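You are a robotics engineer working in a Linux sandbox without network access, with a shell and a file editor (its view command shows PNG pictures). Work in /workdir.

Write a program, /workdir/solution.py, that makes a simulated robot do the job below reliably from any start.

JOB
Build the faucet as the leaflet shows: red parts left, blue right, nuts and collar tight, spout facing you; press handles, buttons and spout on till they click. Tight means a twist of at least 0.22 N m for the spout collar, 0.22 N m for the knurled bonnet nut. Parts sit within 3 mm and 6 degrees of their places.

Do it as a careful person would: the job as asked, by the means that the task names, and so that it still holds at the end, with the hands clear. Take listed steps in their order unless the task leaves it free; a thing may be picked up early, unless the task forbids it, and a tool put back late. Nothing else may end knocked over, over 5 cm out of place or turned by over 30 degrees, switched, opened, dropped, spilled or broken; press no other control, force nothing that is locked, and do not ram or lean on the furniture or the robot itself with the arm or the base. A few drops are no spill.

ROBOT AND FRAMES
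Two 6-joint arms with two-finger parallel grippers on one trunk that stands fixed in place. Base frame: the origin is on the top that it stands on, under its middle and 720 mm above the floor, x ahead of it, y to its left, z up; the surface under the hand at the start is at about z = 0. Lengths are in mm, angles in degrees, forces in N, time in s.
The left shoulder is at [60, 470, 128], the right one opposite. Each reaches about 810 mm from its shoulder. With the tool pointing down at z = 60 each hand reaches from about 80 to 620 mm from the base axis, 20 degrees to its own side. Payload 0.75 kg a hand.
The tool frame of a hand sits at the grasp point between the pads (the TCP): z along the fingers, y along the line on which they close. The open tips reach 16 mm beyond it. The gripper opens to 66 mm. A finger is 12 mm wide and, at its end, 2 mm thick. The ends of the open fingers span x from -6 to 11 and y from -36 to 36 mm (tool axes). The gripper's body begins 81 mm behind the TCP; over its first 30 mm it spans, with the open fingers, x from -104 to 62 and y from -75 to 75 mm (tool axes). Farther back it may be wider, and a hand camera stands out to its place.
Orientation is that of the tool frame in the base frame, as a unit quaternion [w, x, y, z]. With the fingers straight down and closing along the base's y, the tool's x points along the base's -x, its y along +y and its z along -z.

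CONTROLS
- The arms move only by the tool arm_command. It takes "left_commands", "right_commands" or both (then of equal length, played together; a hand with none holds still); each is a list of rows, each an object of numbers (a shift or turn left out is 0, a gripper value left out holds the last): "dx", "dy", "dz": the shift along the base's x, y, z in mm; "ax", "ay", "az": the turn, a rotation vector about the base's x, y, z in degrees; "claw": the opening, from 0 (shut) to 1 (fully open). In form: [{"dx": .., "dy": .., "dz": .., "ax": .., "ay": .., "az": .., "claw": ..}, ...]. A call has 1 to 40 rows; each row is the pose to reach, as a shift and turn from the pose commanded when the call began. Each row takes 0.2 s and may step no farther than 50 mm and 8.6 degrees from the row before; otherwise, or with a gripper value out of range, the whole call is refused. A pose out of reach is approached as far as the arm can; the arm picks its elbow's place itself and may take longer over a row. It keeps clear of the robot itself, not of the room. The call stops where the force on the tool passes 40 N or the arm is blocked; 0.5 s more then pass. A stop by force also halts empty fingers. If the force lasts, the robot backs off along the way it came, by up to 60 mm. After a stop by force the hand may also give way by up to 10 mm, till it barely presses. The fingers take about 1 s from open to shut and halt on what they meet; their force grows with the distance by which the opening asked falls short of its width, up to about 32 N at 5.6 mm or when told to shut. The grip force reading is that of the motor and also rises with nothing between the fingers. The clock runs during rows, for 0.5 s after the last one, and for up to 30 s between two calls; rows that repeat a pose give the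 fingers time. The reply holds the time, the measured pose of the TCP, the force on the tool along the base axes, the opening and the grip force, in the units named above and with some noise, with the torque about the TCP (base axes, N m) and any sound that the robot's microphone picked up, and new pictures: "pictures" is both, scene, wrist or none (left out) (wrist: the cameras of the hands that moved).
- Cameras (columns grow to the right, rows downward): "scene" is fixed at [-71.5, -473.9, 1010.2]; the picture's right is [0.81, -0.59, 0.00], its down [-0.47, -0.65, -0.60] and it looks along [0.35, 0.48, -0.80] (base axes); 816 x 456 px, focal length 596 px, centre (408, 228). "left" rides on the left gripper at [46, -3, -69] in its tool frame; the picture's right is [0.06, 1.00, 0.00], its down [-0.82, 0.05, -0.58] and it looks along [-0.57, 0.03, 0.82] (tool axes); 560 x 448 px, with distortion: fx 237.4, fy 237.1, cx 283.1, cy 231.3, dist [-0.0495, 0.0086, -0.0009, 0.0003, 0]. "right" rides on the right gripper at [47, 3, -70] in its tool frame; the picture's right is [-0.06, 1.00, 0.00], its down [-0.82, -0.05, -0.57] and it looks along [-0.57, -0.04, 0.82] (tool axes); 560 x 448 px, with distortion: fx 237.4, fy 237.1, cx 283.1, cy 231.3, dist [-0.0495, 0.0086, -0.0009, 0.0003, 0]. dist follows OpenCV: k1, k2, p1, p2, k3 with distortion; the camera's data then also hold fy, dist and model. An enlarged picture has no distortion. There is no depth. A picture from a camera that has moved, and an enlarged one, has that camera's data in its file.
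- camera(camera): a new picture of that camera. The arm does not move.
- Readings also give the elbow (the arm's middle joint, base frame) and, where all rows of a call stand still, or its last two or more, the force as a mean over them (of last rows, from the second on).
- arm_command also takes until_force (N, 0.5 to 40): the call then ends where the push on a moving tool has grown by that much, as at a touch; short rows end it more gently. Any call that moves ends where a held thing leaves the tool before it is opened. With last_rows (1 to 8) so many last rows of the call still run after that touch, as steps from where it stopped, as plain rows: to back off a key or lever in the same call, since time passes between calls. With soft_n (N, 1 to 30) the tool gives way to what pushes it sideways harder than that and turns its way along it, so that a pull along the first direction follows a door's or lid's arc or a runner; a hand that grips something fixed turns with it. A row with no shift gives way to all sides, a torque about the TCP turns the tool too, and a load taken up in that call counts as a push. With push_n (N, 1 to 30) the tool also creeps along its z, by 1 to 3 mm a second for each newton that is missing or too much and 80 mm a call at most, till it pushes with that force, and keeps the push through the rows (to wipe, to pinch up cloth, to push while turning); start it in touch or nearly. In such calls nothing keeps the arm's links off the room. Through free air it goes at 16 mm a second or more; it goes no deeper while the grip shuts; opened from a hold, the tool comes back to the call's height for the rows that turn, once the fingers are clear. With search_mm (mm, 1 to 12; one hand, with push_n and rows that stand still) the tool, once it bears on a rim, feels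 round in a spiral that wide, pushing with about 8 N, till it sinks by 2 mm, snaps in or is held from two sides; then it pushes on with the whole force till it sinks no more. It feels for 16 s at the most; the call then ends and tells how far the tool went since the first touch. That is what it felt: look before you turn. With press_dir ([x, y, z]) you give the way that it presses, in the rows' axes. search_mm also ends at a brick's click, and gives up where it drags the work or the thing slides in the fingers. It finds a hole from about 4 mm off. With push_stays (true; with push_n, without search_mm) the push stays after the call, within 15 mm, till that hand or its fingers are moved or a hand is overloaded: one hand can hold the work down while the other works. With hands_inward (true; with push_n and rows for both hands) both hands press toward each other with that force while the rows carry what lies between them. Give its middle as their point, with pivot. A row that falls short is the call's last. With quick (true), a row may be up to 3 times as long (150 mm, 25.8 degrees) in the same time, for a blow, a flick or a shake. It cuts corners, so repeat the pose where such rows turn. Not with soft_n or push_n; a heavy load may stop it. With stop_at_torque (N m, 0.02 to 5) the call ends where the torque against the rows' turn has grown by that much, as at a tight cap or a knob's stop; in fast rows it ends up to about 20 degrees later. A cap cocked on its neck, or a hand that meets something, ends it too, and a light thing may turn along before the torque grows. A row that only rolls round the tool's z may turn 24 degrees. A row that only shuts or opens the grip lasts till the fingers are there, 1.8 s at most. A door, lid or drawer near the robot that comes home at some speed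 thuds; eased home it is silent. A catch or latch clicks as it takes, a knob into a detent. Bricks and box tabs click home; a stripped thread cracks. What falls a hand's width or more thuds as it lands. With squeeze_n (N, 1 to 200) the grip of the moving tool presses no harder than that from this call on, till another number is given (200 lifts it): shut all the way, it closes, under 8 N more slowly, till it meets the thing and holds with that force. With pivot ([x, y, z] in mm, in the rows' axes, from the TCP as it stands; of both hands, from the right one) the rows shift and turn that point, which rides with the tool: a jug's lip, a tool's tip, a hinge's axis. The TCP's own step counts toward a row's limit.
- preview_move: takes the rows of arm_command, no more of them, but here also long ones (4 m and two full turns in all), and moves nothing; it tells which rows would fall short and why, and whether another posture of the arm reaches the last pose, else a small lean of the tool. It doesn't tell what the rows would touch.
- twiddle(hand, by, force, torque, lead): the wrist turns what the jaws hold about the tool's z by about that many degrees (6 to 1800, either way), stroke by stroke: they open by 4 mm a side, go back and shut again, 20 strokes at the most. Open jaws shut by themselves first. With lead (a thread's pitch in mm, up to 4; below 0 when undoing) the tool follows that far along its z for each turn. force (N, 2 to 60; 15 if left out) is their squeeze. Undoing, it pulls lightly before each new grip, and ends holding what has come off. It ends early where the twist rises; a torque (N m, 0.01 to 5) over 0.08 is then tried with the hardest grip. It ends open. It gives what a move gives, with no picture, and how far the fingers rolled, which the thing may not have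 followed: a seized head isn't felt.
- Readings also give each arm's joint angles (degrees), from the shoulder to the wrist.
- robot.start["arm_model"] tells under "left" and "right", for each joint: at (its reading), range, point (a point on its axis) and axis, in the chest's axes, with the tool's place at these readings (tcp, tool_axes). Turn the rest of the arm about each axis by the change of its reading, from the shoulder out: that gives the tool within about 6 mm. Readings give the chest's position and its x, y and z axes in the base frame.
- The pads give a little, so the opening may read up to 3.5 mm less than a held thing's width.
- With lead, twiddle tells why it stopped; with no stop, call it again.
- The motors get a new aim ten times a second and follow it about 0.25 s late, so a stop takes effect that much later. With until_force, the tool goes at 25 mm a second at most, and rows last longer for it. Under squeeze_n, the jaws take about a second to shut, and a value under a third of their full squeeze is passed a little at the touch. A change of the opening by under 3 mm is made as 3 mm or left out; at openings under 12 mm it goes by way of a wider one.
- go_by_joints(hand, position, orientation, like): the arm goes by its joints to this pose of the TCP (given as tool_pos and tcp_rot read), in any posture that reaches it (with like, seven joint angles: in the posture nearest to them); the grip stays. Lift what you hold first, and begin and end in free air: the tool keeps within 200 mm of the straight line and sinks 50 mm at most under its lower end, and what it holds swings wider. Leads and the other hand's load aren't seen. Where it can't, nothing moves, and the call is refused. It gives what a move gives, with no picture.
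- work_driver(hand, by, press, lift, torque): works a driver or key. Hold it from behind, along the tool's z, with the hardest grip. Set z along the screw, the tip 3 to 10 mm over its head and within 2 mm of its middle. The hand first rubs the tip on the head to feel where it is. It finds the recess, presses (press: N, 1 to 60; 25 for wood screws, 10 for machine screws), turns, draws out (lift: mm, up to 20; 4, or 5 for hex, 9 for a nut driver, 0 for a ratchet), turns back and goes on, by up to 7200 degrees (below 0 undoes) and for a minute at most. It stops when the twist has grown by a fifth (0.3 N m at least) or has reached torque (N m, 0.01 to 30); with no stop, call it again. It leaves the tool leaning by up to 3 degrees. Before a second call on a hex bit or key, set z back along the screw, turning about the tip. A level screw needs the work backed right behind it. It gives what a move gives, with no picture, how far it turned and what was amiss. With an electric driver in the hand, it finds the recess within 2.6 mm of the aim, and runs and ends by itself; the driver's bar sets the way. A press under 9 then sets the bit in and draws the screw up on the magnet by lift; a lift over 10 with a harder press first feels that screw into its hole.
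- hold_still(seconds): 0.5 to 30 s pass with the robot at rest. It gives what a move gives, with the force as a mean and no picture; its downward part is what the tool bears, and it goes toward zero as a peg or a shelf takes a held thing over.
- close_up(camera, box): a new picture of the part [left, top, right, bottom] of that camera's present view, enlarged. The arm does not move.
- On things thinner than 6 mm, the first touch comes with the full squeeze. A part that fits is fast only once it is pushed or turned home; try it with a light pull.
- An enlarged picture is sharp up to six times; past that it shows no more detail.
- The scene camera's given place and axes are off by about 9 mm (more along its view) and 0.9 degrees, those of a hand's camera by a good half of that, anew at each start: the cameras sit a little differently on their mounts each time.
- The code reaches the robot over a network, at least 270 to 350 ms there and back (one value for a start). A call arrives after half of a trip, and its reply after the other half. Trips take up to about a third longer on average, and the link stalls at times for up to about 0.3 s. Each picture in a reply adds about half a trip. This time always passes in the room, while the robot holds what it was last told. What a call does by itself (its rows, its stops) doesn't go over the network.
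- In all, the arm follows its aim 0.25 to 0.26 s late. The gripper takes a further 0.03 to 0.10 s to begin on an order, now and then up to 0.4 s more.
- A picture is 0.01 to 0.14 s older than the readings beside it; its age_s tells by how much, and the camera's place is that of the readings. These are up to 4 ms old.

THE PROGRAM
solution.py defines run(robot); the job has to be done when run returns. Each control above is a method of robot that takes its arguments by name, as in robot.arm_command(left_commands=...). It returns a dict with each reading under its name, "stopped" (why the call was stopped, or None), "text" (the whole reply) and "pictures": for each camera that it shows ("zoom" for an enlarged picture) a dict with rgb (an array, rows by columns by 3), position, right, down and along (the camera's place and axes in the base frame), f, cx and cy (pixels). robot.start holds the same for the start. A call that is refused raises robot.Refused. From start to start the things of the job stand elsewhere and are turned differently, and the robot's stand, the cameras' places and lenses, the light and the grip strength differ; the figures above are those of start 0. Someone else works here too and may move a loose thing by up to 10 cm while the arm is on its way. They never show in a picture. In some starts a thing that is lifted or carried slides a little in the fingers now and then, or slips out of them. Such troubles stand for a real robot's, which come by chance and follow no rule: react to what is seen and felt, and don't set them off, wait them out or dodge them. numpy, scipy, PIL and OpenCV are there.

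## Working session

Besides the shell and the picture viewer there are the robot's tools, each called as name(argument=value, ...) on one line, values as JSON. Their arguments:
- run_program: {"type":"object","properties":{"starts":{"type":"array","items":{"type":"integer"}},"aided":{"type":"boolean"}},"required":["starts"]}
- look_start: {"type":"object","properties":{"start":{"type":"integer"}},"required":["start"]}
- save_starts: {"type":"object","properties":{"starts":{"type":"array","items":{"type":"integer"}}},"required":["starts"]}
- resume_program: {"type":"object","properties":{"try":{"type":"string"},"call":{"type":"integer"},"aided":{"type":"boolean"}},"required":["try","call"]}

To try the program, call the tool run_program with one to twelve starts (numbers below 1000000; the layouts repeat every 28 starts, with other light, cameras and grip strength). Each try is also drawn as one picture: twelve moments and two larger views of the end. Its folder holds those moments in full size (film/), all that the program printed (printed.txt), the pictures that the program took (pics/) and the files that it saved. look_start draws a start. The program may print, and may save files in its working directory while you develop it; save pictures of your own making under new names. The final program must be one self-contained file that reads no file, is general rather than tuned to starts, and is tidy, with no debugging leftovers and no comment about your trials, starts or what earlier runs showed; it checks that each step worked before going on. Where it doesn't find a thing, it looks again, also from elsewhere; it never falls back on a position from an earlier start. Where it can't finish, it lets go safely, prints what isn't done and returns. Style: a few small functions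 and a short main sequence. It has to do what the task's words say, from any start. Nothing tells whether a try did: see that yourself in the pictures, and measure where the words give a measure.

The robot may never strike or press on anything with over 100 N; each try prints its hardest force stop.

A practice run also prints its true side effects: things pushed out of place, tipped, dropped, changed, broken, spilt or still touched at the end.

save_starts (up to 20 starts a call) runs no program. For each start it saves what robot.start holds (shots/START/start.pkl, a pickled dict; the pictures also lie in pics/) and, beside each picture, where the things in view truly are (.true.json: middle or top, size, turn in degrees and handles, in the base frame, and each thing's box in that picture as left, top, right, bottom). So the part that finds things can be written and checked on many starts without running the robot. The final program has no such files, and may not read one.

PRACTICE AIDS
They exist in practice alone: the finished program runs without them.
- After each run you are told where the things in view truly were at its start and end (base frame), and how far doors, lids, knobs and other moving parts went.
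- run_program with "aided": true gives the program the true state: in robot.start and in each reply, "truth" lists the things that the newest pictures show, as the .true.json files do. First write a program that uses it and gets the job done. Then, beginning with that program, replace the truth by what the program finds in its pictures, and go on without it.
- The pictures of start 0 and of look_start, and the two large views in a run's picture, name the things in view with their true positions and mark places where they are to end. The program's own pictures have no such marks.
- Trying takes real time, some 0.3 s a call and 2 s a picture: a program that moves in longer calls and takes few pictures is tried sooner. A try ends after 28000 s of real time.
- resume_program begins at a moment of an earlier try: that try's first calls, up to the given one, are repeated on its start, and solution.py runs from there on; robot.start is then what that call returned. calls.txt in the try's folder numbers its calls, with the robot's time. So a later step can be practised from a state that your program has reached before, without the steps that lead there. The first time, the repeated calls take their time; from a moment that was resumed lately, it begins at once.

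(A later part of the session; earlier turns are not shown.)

resume_program(try="056_start205", call=879, aided=true)

```text
start 205: the program ran to its end; ended at 1969 s after 1 calls; force stops 0; side effects: none; picture: runs/058_start205/film.png
truly, at the start (base frame, mm): faucet deck plate middle [276.0, 284.0, 6.0], turned 6.0 degrees; red valve cartridge middle [357.0, -131.0, 33.0], turned 91.0 degrees; handle dome middle [271.0, 554.0, 16.0], turned -85.0 degrees; blue valve cartridge middle [293.0, -372.0, 33.0], turned -87.0 degrees; handle dome middle [446.0, 388.0, 16.0], turned -164.0 degrees; spout collar middle [387.0, 483.0, 14.0], turned -79.0 degrees; knurled bonnet nut middle [210.0, 444.0, 10.0], turned -145.0 degrees; cross handle middle [32.0, -191.0, 17.0], turned 178.0 degrees; red index button middle [202.0, -135.0, 9.0], turned -4.0 degrees; knurled bonnet nut middle [472.0, 541.0, 10.0], turned 27.0 degrees; cross handle middle [493.0, -201.0, 17.0], turned 153.0 degrees; blue index button middle [426.0, -390.0, 9.0], turned 55.0 degrees; gooseneck spout middle [404.0, -274.0, 120.0], turned 5.0 degrees; faucet parts block middle [315.0, -225.0, 20.0], turned -85.0 degrees; leaflet middle [623.0, 102.0, 133.0], turned -90.0 degrees
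truly, at the end (base frame, mm): faucet deck plate middle [285.0, 60.0, 56.0], turned -90.0 degrees; handle dome middle [285.0, 160.0, 78.0], turned 155.0 degrees; handle dome middle [285.0, -40.0, 78.0], turned 121.0 degrees; spout collar middle [285.0, 60.0, 76.0], turned 178.0 degrees; cross handle middle [285.0, 160.0, 113.0], turned 90.0 degrees; red index button middle [285.0, 160.0, 132.0], turned -19.0 degrees; cross handle middle [285.0, -40.0, 113.0], turned 178.0 degrees; blue index button middle [285.0, -40.0, 132.0], turned 130.0 degrees; gooseneck spout middle [232.0, 59.0, 173.0], turned -89.0 degrees; faucet parts block middle [321.0, -232.0, 20.0], turned -80.0 degrees; leaflet middle [623.0, 102.0, 133.0], turned -90.0 degrees
[{'name': 'red index button', 'centre': [285.0, 160.0, 132.0], 'size': [21.0, 21.0, 18.0], 'yaw': -19.0, 'tilt': 0, 'foot_top_z': [123.0, 141.0]}, {'name': 'blue index button', 'centre': [285.0, -40.0, 132.0], 'size': [21.0, 21.0, 18.0], 'yaw': 130.0, 'tilt': 0, 'foot_top_z': [123.0, 141.0]}]
```

```bash
cd /workdir; cp dev/final_e25f.py solution.py; md5sum solution.py; ls -d runs/058*; ls runs/058*/pics | tail -4
```

```text
e25f4b17126d13550391fe8cb24487a9  solution.py
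runs/058_start205
943_left.json
943_left.png
```

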